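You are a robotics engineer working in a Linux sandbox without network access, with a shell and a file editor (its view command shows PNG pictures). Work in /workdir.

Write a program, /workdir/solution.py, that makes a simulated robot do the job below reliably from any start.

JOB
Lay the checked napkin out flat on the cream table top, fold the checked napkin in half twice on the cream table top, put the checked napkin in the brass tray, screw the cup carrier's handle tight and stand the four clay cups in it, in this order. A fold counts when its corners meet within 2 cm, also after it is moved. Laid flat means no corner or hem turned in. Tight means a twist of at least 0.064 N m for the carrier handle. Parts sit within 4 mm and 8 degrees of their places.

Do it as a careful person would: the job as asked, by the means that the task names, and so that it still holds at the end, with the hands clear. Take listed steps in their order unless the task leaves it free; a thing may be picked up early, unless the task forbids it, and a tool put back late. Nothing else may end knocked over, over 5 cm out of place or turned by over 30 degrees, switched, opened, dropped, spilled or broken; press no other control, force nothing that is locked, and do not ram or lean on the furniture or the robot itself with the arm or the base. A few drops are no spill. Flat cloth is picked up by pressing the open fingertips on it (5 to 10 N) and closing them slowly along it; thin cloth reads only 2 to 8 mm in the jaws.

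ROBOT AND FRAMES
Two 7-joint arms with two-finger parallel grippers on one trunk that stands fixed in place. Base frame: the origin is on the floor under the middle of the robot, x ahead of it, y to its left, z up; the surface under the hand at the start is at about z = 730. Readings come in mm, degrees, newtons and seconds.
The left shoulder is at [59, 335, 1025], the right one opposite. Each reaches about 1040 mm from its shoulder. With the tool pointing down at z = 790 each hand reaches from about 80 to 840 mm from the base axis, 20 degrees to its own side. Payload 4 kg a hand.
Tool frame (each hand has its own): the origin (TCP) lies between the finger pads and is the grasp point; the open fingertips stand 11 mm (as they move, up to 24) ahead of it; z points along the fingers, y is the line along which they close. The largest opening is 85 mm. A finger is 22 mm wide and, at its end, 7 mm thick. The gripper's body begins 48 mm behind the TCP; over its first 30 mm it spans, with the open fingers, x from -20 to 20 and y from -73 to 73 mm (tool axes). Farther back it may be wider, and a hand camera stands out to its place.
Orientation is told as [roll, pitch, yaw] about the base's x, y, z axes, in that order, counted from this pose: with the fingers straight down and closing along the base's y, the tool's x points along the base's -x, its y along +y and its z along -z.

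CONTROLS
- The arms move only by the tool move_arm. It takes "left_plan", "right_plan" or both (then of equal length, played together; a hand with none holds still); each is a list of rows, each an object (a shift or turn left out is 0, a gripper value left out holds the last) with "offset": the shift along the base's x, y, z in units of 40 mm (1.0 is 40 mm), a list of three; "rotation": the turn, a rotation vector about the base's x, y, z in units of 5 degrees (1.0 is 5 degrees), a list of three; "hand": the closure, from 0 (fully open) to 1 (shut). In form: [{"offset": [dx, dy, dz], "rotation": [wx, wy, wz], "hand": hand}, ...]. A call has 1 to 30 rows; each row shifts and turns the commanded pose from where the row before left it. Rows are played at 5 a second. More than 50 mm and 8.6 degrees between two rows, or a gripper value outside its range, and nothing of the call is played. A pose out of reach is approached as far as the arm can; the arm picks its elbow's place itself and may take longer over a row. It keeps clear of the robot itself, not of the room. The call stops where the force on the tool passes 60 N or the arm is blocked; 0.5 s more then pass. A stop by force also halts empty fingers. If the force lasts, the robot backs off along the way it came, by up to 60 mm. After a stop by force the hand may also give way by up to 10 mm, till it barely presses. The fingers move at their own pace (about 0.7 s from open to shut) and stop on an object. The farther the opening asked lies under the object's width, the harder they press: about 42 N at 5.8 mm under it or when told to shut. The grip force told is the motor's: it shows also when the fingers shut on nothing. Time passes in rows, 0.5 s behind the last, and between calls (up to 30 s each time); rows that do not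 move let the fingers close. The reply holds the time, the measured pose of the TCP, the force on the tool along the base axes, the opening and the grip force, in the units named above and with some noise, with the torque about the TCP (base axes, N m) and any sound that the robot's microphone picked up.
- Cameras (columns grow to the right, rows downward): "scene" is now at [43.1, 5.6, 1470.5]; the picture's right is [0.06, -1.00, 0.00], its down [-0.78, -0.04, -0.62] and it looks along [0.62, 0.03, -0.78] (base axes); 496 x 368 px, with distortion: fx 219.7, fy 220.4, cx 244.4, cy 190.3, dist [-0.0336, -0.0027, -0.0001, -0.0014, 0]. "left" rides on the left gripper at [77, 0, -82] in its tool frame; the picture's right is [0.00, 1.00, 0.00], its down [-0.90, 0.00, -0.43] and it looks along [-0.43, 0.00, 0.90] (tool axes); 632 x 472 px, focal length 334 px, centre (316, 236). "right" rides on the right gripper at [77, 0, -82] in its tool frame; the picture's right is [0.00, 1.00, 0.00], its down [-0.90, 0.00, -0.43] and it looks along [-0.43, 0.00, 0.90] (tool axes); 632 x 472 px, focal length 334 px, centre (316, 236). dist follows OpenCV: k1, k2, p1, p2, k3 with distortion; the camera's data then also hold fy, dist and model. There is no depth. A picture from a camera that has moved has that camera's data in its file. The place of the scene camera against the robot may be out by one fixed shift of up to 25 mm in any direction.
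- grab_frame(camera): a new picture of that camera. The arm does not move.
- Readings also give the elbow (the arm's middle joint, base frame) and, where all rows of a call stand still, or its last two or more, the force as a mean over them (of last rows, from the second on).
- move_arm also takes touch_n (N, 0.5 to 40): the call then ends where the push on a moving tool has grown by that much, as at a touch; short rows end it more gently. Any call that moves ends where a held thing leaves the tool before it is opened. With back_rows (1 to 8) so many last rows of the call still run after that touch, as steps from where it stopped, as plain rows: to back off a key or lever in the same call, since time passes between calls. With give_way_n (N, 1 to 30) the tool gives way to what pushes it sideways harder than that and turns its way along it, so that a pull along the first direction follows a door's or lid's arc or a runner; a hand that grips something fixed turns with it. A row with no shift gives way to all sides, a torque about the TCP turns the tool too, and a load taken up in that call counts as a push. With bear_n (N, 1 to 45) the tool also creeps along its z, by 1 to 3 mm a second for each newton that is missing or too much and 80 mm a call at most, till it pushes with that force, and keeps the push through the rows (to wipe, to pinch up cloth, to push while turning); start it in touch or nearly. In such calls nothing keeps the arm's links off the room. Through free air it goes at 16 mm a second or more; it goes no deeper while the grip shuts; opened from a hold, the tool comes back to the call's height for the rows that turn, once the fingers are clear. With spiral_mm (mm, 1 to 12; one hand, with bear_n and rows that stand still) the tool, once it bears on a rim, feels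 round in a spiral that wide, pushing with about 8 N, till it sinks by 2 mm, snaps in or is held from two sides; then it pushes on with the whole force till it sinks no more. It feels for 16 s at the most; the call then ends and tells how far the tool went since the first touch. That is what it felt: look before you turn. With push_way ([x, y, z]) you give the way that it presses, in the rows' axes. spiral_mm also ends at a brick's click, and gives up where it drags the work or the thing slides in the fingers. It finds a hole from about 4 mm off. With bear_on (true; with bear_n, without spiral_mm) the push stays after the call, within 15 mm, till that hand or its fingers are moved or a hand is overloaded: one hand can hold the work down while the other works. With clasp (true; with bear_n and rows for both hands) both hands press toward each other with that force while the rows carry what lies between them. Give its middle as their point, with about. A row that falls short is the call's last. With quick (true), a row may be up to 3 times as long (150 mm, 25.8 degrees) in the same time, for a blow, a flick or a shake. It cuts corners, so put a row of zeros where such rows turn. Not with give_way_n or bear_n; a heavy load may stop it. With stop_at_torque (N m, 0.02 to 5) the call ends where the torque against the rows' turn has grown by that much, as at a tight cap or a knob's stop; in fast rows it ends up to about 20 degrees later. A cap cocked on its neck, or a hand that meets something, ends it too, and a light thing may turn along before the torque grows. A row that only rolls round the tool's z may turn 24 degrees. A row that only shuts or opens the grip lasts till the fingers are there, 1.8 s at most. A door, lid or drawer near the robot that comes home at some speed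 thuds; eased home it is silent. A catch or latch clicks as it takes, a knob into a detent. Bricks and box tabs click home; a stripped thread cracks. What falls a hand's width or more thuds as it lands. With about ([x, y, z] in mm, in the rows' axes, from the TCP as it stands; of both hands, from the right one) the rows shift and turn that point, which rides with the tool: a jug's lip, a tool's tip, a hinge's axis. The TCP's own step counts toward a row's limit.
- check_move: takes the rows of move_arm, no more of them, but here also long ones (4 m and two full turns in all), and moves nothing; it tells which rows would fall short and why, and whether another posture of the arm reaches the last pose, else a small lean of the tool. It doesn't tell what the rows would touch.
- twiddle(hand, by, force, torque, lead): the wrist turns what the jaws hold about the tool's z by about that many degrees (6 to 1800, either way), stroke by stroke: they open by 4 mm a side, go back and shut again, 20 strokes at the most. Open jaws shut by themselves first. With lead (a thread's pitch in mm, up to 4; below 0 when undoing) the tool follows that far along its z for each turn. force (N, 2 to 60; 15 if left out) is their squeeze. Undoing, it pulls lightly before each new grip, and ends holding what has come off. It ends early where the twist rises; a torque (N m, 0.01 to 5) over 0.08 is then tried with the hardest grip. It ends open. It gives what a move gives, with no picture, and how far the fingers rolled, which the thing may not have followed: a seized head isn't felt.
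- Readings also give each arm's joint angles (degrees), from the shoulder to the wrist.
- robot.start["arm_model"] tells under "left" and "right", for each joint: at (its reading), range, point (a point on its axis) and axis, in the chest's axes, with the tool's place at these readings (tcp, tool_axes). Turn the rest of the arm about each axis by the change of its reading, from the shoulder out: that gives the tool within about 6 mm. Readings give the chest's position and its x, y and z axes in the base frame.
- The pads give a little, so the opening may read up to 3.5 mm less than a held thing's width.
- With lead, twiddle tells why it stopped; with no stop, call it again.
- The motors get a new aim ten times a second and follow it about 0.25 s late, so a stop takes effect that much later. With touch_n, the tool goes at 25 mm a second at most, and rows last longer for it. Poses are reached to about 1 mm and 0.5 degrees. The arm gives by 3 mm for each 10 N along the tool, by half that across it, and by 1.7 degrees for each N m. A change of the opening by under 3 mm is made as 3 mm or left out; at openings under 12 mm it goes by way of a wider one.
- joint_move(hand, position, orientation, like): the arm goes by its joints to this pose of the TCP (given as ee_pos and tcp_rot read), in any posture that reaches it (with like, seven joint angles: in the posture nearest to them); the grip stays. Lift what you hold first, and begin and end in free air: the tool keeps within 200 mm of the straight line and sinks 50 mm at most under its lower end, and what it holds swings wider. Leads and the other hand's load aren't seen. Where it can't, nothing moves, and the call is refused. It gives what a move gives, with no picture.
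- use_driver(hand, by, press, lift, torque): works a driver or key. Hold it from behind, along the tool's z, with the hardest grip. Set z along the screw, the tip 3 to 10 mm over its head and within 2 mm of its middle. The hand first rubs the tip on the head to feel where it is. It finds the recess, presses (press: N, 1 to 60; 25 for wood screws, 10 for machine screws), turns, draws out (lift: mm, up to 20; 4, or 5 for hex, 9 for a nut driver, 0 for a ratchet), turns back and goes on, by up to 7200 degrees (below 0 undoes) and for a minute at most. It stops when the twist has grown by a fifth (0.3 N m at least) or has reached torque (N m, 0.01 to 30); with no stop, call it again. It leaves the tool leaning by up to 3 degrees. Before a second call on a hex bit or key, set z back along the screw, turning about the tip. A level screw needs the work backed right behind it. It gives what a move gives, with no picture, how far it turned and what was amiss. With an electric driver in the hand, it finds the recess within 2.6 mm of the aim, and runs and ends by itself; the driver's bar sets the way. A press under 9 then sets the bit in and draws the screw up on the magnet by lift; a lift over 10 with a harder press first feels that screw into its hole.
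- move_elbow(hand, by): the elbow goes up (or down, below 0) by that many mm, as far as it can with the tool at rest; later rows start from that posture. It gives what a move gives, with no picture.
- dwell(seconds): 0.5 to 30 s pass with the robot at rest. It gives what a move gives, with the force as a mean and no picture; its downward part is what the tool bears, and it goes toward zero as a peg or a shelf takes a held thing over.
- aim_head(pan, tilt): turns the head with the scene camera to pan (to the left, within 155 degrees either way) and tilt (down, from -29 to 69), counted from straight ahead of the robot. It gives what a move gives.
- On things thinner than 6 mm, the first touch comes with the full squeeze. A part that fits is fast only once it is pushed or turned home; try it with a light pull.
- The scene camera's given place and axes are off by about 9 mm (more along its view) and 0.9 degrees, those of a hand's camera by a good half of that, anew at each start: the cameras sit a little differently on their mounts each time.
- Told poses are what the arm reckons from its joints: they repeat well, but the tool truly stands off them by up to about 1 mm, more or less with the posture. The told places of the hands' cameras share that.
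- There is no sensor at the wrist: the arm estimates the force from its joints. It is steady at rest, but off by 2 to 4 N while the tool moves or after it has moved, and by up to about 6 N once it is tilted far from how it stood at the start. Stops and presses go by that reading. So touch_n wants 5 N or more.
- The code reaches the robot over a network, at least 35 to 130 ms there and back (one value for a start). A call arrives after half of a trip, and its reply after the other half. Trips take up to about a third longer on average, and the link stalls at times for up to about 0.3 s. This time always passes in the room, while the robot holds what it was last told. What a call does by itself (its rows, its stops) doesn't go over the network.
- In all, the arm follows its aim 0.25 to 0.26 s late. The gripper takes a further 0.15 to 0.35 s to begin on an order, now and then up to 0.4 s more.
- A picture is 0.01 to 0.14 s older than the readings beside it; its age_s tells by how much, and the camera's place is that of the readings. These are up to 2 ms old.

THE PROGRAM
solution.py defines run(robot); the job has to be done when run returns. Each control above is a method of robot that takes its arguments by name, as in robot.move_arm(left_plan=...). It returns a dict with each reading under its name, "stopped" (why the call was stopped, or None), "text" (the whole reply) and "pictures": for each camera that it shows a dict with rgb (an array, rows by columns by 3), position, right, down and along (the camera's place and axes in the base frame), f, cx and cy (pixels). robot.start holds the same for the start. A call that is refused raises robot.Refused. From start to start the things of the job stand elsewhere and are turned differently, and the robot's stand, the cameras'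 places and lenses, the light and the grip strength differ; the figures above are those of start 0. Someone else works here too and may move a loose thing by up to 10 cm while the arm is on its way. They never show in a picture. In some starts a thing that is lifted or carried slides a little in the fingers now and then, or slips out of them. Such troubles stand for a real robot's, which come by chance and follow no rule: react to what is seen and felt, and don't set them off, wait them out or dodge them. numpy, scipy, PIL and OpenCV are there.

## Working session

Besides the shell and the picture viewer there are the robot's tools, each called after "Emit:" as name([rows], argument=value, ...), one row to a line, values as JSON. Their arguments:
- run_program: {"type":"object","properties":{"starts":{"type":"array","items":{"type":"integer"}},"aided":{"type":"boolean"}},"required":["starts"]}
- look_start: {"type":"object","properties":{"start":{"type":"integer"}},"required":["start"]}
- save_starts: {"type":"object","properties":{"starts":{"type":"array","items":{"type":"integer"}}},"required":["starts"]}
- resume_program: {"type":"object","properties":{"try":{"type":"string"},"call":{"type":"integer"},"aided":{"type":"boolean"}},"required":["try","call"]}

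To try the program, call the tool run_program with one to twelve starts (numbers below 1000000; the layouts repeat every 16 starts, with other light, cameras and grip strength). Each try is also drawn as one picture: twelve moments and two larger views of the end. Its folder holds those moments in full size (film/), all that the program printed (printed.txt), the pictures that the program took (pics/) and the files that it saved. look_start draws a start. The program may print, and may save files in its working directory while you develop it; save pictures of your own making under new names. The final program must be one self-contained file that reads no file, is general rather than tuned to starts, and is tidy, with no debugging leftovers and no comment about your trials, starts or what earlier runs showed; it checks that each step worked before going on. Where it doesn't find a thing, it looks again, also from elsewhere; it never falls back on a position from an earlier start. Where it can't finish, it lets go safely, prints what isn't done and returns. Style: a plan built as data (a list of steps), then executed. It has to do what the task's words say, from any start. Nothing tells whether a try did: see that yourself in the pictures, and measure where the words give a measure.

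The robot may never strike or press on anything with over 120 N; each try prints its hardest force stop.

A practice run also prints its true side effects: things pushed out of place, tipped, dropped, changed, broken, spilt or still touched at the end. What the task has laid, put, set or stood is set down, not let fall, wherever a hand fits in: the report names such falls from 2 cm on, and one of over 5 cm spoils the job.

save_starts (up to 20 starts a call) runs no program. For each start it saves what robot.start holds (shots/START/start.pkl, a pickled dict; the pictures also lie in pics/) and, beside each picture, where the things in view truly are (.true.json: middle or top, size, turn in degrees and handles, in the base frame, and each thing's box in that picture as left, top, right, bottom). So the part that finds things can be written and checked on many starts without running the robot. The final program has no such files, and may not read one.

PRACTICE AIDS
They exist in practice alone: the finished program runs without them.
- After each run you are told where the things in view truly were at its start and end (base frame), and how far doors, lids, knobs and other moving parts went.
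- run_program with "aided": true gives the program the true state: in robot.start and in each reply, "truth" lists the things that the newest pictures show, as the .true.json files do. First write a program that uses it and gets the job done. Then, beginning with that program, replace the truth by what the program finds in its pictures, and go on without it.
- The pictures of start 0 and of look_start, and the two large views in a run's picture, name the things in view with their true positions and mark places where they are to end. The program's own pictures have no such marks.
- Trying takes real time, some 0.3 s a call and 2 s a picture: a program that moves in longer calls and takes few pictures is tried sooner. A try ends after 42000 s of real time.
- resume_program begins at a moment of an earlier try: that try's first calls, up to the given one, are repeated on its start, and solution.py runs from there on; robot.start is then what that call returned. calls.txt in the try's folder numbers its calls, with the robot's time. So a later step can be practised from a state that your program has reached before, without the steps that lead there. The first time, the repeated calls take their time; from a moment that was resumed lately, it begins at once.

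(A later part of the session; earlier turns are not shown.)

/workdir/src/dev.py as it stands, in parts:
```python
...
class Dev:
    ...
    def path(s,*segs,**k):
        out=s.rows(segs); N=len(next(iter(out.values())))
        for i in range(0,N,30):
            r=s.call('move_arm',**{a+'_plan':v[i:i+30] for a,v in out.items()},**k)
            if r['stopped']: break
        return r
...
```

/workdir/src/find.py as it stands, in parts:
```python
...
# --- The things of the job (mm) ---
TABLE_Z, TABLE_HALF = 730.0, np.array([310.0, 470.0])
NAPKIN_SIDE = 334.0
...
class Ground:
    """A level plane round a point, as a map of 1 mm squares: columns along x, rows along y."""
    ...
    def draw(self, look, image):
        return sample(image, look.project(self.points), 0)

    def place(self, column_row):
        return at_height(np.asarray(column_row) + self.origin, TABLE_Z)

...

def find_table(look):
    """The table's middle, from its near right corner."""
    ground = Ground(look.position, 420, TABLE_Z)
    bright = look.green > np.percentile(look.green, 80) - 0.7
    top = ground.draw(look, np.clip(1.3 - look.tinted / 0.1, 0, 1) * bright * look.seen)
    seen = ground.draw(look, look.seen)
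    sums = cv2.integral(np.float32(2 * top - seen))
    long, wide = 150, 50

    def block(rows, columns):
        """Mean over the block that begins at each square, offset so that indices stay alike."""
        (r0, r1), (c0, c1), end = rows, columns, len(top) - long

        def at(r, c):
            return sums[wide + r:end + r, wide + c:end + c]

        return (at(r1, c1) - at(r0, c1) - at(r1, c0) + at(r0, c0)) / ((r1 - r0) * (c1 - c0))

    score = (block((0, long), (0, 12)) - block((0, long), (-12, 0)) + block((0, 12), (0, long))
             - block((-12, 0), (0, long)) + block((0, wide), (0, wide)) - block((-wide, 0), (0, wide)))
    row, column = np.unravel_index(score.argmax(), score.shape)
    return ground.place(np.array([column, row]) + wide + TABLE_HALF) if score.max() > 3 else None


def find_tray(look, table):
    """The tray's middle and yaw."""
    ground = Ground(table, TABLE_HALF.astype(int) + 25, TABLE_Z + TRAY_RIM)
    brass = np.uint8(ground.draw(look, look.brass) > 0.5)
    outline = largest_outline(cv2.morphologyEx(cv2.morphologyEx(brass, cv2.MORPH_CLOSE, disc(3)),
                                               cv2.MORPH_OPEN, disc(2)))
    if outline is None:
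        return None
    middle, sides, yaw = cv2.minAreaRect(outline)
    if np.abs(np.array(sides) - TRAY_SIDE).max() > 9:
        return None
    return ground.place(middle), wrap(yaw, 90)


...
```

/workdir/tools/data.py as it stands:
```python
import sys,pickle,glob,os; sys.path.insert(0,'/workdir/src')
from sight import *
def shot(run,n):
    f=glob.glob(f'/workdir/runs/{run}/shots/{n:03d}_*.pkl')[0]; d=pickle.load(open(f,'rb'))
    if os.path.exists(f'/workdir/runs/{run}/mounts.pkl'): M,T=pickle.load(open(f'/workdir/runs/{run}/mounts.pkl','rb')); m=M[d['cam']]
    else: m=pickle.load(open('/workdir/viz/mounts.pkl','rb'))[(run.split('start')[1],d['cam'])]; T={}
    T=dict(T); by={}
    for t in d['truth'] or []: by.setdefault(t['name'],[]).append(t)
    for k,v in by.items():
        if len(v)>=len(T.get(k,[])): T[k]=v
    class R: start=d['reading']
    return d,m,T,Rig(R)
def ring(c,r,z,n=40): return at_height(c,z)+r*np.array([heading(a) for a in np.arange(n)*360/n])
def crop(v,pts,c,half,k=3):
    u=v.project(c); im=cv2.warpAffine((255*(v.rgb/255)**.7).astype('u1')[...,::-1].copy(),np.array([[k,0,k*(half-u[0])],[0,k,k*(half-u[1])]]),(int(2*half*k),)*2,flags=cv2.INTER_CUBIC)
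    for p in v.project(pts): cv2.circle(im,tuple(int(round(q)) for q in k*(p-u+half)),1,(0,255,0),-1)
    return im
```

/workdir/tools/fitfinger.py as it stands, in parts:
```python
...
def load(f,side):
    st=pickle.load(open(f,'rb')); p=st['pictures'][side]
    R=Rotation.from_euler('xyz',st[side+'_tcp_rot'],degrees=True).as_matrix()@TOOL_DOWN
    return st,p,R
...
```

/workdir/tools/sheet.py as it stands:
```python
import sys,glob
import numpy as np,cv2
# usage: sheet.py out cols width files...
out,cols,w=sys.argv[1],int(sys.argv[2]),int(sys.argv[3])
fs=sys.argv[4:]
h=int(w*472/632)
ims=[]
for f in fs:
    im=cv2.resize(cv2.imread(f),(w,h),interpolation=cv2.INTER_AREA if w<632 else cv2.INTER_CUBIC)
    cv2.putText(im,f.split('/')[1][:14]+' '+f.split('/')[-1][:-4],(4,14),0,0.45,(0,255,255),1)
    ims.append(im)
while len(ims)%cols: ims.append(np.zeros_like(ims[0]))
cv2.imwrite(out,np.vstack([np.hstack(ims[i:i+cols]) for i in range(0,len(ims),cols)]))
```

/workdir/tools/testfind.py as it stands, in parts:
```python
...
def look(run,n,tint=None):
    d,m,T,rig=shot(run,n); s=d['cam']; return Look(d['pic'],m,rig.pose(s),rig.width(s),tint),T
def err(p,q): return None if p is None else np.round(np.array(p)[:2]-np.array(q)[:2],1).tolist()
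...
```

View /workdir/viz/r1.png

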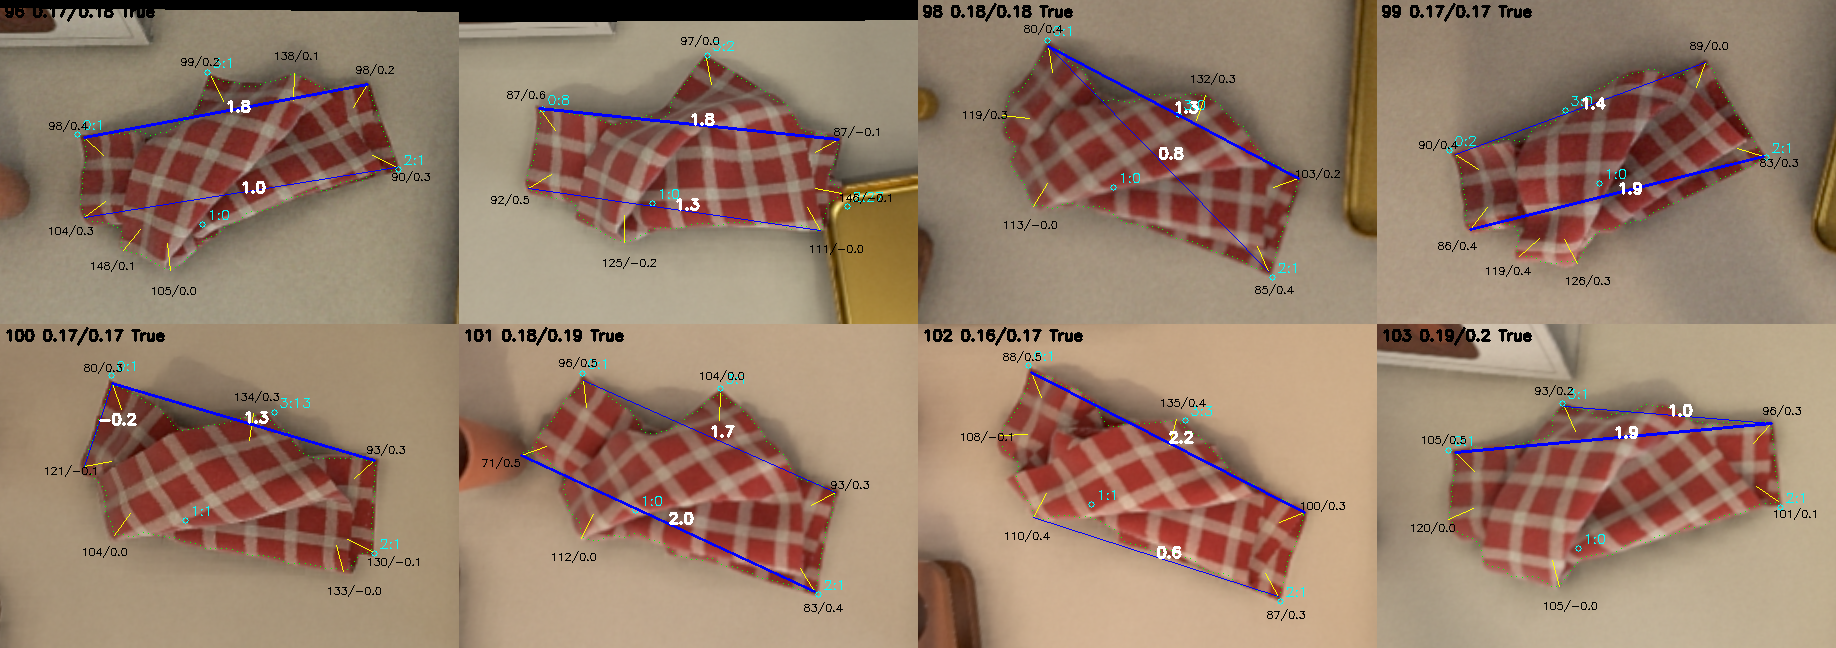

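```bash
cd /workdir; ls runs/025_start96 runs/025_start96/shots runs/025_start96/film; python3 tools/sheet.py viz/a.png 4 400 runs/025_start96/pics/00[1-9]*.png runs/025_start99/pics/00[1-4]*.png; ls runs/025_start96/pics
```

```text
runs/025_start96:
calls.txt
film
film.png
mounts.pkl
pics
printed.txt
shots
solution.py

runs/025_start96/film:
00_0s.png
01_0s.png
02_10s.png
03_10s.png
04_10s.png
05_19s.png
06_19s.png
07_25s.png
08_25s.png
09_25s.png
10_25s.png
11_25s.png

runs/025_start96/shots:
002_left.pkl
004_right.pkl
006_left.pkl
007_right.pkl
009_left.pkl
010_right.pkl
012_left.pkl
000_left.json
000_left.png
000_right.json
000_right.png
000_scene.json
000_scene.png
003_left.json
003_left.png
006_right.json
006_right.png
008_left.json
008_left.png
009_right.json
009_right.png
011_left.json
011_left.png
012_right.json
012_right.png
015_left.json
015_left.png
```

View /workdir/viz/a.png

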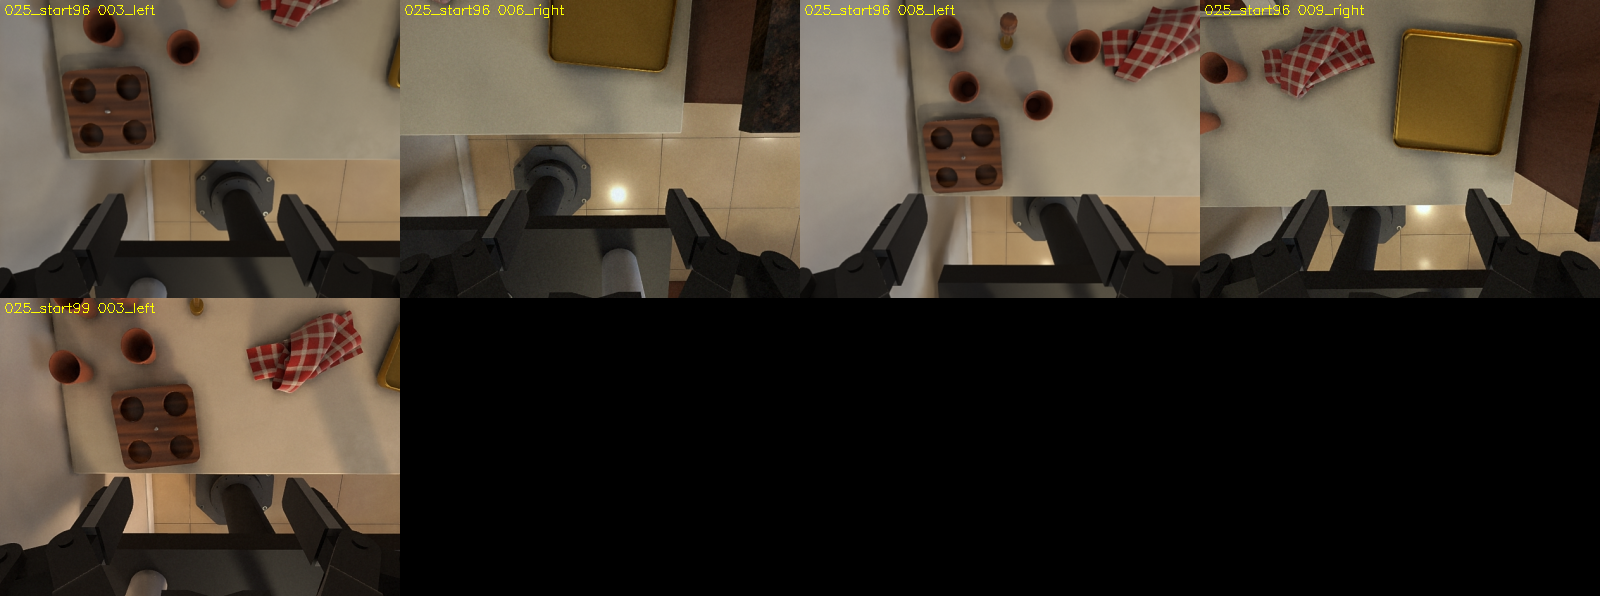

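```bash
cd /workdir; cat > /tmp/t.py <<'E'
import sys; sys.path.insert(0,'/workdir/tools')
from testfind import *
ims=[]
for s in range(96,104):
    l,T=look(f'025_start{s}',4); tb=np.array(T['cream table top'][0]['top'])
    c=tb-[310,470,0]
    g=Ground(c+[80,80,0],180,TABLE_Z)
    im=g.draw(l,l.rgb).astype('u1')[...,::-1].copy()
    t=g.draw(l,l.tinted)
    m=np.uint8(np.clip(1.3-t/0.1,0,1)*255)
    m=cv2.cvtColor(m,cv2.COLOR_GRAY2BGR)
    for i in(im,m):
        q=tuple(int(v) for v in c[:2]-g.origin); cv2.drawMarker(i,q,(0,255,0),cv2.MARKER_CROSS,60,1)
    ims.append(np.vstack([im,m])); print(s,err(find_table(l),tb),l.table_tint)
cv2.imwrite('viz/a.png',cv2.resize(np.hstack(ims),None,fx=.65,fy=.65))
E
python3 /tmp/t.py
```

```text
96 [-10.0, -11.0] [0.06460929 0.18113232]
97 [-9.0, -8.0] [0.06502151 0.16628146]
98 [-9.0, -7.0] [0.1211617 0.184412 ]
99 [91.0, -9.0] [0.12938523 0.17020202]
100 [-11.0, -8.0] [0.15550685 0.2374382 ]
101 [-11.0, -8.0] [0.1634965  0.20417356]
102 [-9.0, -8.0] [0.198174   0.21972728]
103 [-8.0, -10.0] [0.11471939 0.21333075]
```

View /workdir/viz/a.png

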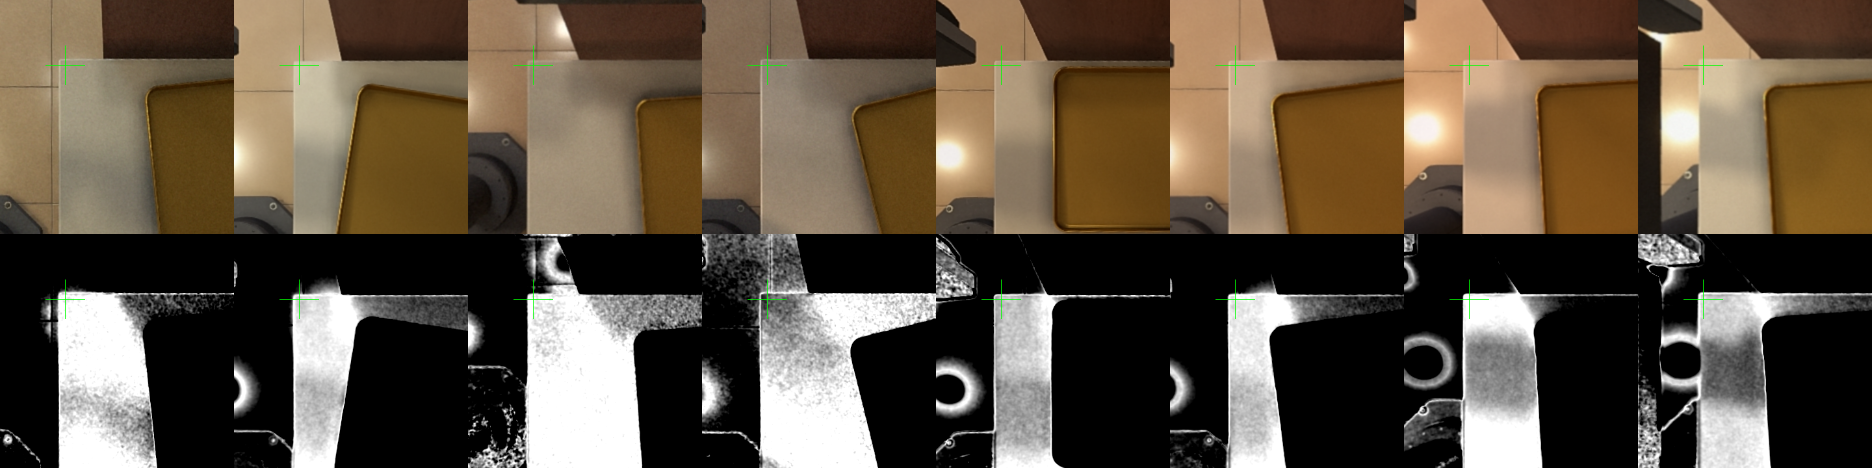

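```bash
cd /workdir; python3 - <<'E'
s=open('src/find.py').read()
a=s.index('def find_table'); b=s.index('def find_tray')
s=s[:a]+'''def find_table(look):
    """The table's middle, from its near right corner."""
    ground = Ground(look.position, 420, TABLE_Z)
    tinted, light, seen, brass = (ground.draw(look, image) for image in (look.tinted, look.green, look.seen, look.brass))
    cream = (tinted < 0.25) & (light > np.percentile(look.green, 80) - 0.7)
    shares = []
    for axis, length in ((1, 320), (0, 160)):
        def inside(image, mm=4):
            return np.roll(image, -mm, axis)

        step = np.maximum((inside(tinted, -4) - inside(tinted)) / 0.12, (inside(light) - inside(light, -4)) / 0.4)
        edge = np.clip(step, 0, 1) * inside(cream) * inside(cream, 9) * inside(seen * (1 - brass), -4)
        shares.append(cv2.blur(np.float32(edge), (5, length) if axis else (length, 5),
                               anchor=(2, 0) if axis else (0, 2), borderType=cv2.BORDER_CONSTANT))
    score = shares[0] * shares[1]
    row, column = np.unravel_index(score.argmax(), score.shape)
    return ground.place(np.array([column, row]) + TABLE_HALF) if score.max() > 0.3 else None


'''+s[b:]
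s=s.replace('np.array([310.0, 470.0])','np.array([320.0, 480.0])')
s=s.replace("    return ground.place(np.array([column, row]) + TABLE_HALF) if score","    print(round(float(score.max()),2),end=' ')\n    return ground.place(np.array([column, row]) + TABLE_HALF) if score")
open('src/find.py','w').write(s)
E
cat > /tmp/t.py <<'E'
import sys; sys.path.insert(0,'/workdir/tools')
from testfind import *
for s in range(96,104):
    l,T=look(f'025_start{s}',4); tb=np.array(T['cream table top'][0]['top'])
    print(s,err(find_table(l),tb),end=' | '); l,T=look(f'025_start{s}',7,l.table_tint); print(err(find_table(l),tb))
E
python3 /tmp/t.py; sed -i '/print(round(float(score.max())/d' src/find.py
```

```text
0.83 96 [-1.0, -1.0] | 0.59 [0.0, 0.0]
0.7 97 [-1.0, 2.0] | 0.47 [1.0, 3.0]
0.72 98 [1.0, 1.0] | 0.52 [2.0, 3.0]
0.72 99 [-2.0, 0.0] | 0.29 None
0.68 100 [-3.0, 1.0] | 0.28 None
0.81 101 [-2.0, 1.0] | 0.54 [0.0, 2.0]
0.93 102 [-1.0, 1.0] | 0.6 [0.0, 1.0]
0.77 103 [1.0, -1.0] | 0.44 [2.0, 0.0]
```

```bash
cd /workdir; cut -c1-260 runs/023_start3/printed.txt | tail -32; head -3 runs/024_start3/printed.txt | cut -c1-200; python3 - <<'E'
import json,numpy as np
for s in range(16):
    t=json.load(open(f'/workdir/shots/{s}/pics/000_scene.true.json'))['things']
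    g=lambda n:[x for x in t if x['name']==n]
    T=np.array(g('cream table top')[0]['top'][:2]); r=lambda x:(np.array(x['centre'][:2])-T).astype(int).tolist()
    try: print(s,T.astype(int).tolist(),'tray',r(g('brass tray')[0]),int((g('brass tray')[0]['yaw']+45)%90-45),'nap',r(g('checked napkin')[0]),'car',r(g('cup carrier')[0]),int((g('cup carrier')[0]['yaw']+45)%90-45),'h',r(g('carrier handle')[0]),'cups',[r(x) for x in g('clay tea cup')])
    except Exception as e: print(s,e)
E
```

```text
right_ee_pos: [450.0, -250.2, 1023.7]
right_tcp_rot: [0.0, -0.3, 179.8]
right_wrist_force: [1.0, 1.3, -0.2]
right_mean force: [0.98, 1.26, -0.19]
right_wrist_torque: [-0.17, 0.09, -0.03]
right_width: 85.1
right_grasp_force: 0.0
right_joint angles: [28.0, 14.1, 21.4, 95.1, -5.4, 72.0, -5.8]
right_elbow: [155.2, -285.9, 1432.0]
chest position: [0.1, -0.0, 1024.8]
chest axes: [[1.0, 0.0, 0.0], [0.0, 1.0, 0.0], [0.0, 0.0, 1.0]]
head pan, tilt: [4.6, 55.0]
fingers rolled: 180.0
strokes: 2
    {'stopped': None, 'fingers rolled': 180.0, 'strokes': 2}
turn 224.4 [459.4, 288.8, 865.2] 45 40.9 Fz 0.9 Tz 0.15 ey 391 |h -114.0 766.0 c [458.0, 288.0] -84.0
    {'stopped': None, 'fingers rolled': 180.0, 'strokes': 2}
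turn 237.5 [458.4, 287.8, 865.2] 45 40.9 Fz 1.3 Tz 0.1 ey 399 |h 66.0 766.0 c [458.0, 288.0] -84.0
    {'stopped': None, 'fingers rolled': 180.0, 'strokes': 2}
turn 250.2 [459.5, 289.0, 864.5] 45 40.9 Fz -0.2 Tz 0.09 ey 400 |h -114.0 765.0 c [458.0, 288.0] -84.0
    {'stopped': None, 'fingers rolled': 180.0, 'strokes': 2}
turn 263.3 [458.4, 287.4, 864.4] 45 40.9 Fz 0.7 Tz 0.14 ey 401 |h 66.0 765.0 c [458.0, 288.0] -84.0
    {'stopped': None, 'fingers rolled': 180.0, 'strokes': 2}
  stopped: the twist at the wrist rose to the torque asked for
turn 284.5 [459.3, 287.6, 864.2] 103 40.9 Fz 0.8 Tz 0.2 ey 363 |h -115.0 764.0 c [459.0, 287.0] -87.0
    {'stopped': 'the twist at the wrist rose to the torque asked for', 'fingers rolled': 144.0, 'strokes': 3}
  stopped: the twist at the wrist rose to the torque asked for
turn 299.2 [459.4, 287.9, 864.5] 216 40.9 Fz 0.6 Tz 0.03 ey 299 |h -120.0 764.0 c [458.0, 287.0] -91.0
    {'stopped': 'the twist at the wrist rose to the torque asked for', 'fingers rolled': 2.0, 'strokes': 2}
  stopped: the twist at the wrist rose to the torque asked for
turn 312.2 [459.2, 287.5, 864.6] 220 40.9 Fz 0.7 Tz 0.11 ey 296 |h -124.0 764.0 c [458.0, 287.0] -97.0
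    {'stopped': 'the twist at the wrist rose to the torque asked for', 'fingers rolled': 2.0, 'strokes': 2}
twisted 0.079 0.034 -120.0 -90.0
free 0.025 0.005 -120.0 -90.0
<frozen runpy>:88: UserWarning: Gimbal lock detected. Setting third angle to zero since it is not possible to uniquely determine all angles.
0 [720, 10] tray [-56, -320] -6 nap [15, -24] car [-213, 369] 4 h [19, 279] cups [[-71, 358], [-105, 220], [-2, 142], [21, 385]]
1 [670, 10] tray [-115, -299] 9 nap [6, -60] car [-205, 374] 6 h [4, 151] cups [[-55, 255], [-59, 395], [40, 432], [45, 265]]
2 [670, 110] tray [-25, -303] -4 nap [-84, -24] car [-192, 226] -16 h [-44, 141] cups [[-39, 416], [-161, 410], [48, 401], [14, 257]]
3 [670, 10] tray [-36, -309] -14 nap [-65, -13] car [-212, 279] 7 h [16, 200] cups [[-101, 427], [-66, 300], [15, 406], [32, 328]]
4 [620, 10] tray [-102, -339] 0 nap [-70, -15] car [-214, 239] -6 h [63, 262] cups [[-60, 417], [-33, 187], [-45, 313], [49, 382]]
5 [670, 10] tray [-117, -315] -7 nap [-79, 16] car [-198, 268] -4 h [63, 240] cups [[-94, 426], [-59, 345], [46, 360], [-57, 151]]
6 [620, 60] tray [-76, -321] -3 nap [-20, 0] car [-164, 199] 6 h [-32, 289] cups [[-87, 379], [22, 195], [-249, 367], [39, 304]]
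7 [570, 60] tray [-85, -320] -4 nap [-8, 14] car [-211, 287] -25 h [40, 210] cups [[8, 402], [-57, 324], [-38, 205], [-118, 442]]
8 [620, 110] tray [-28, -289] 3 nap [29, 16] car [-204, 337] -17 h [-46, 236] cups [[41, 294], [-59, 308], [25, 148], [39, 402]]
9 [620, 10] tray [-36, -320] -2 nap [-57, -17] car [-181, 359] -1 h [-59, 199] cups [[36, 188], [-223, 119], [2, 411], [-24, 291]]
10 [720, 110] tray [-46, -294] -5 nap [-6, -2] car [-200, 337] 6 h [-34, 266] cups [[-53, 350], [-82, 167], [-29, 434], [48, 321]]
11 [670, 10] tray [-84, -295] -4 nap [-95, -51] car [-209, 308] -3 h [22, 220] cups [[-67, 357], [-143, 116], [21, 401], [-62, 228]]
12 [670, 10] tray [-140, -302] -3 nap [-35, -56] car [-216, 334] 2 h [-45, 255] cups [[-72, 377], [-179, 117], [32, 410], [26, 303]]
13 [670, 10] tray [-144, -315] -6 nap [-40, -36] car [-232, 315] 30 h [42, 245] cups [[-67, 341], [-37, 256], [20, 403], [-37, 153]]
14 [720, 110] tray [-122, -309] 2 nap [-30, -51] car [-192, 284] -19 h [-61, 177] cups [[-42, 413], [20, 177], [42, 431], [8, 316]]
15 [670, 60] tray [-47, -317] -8 nap [12, -22] car [-225, 326] -5 h [34, 265] cups [[-53, 406], [-55, 306], [45, 437], [-72, 192]]
```

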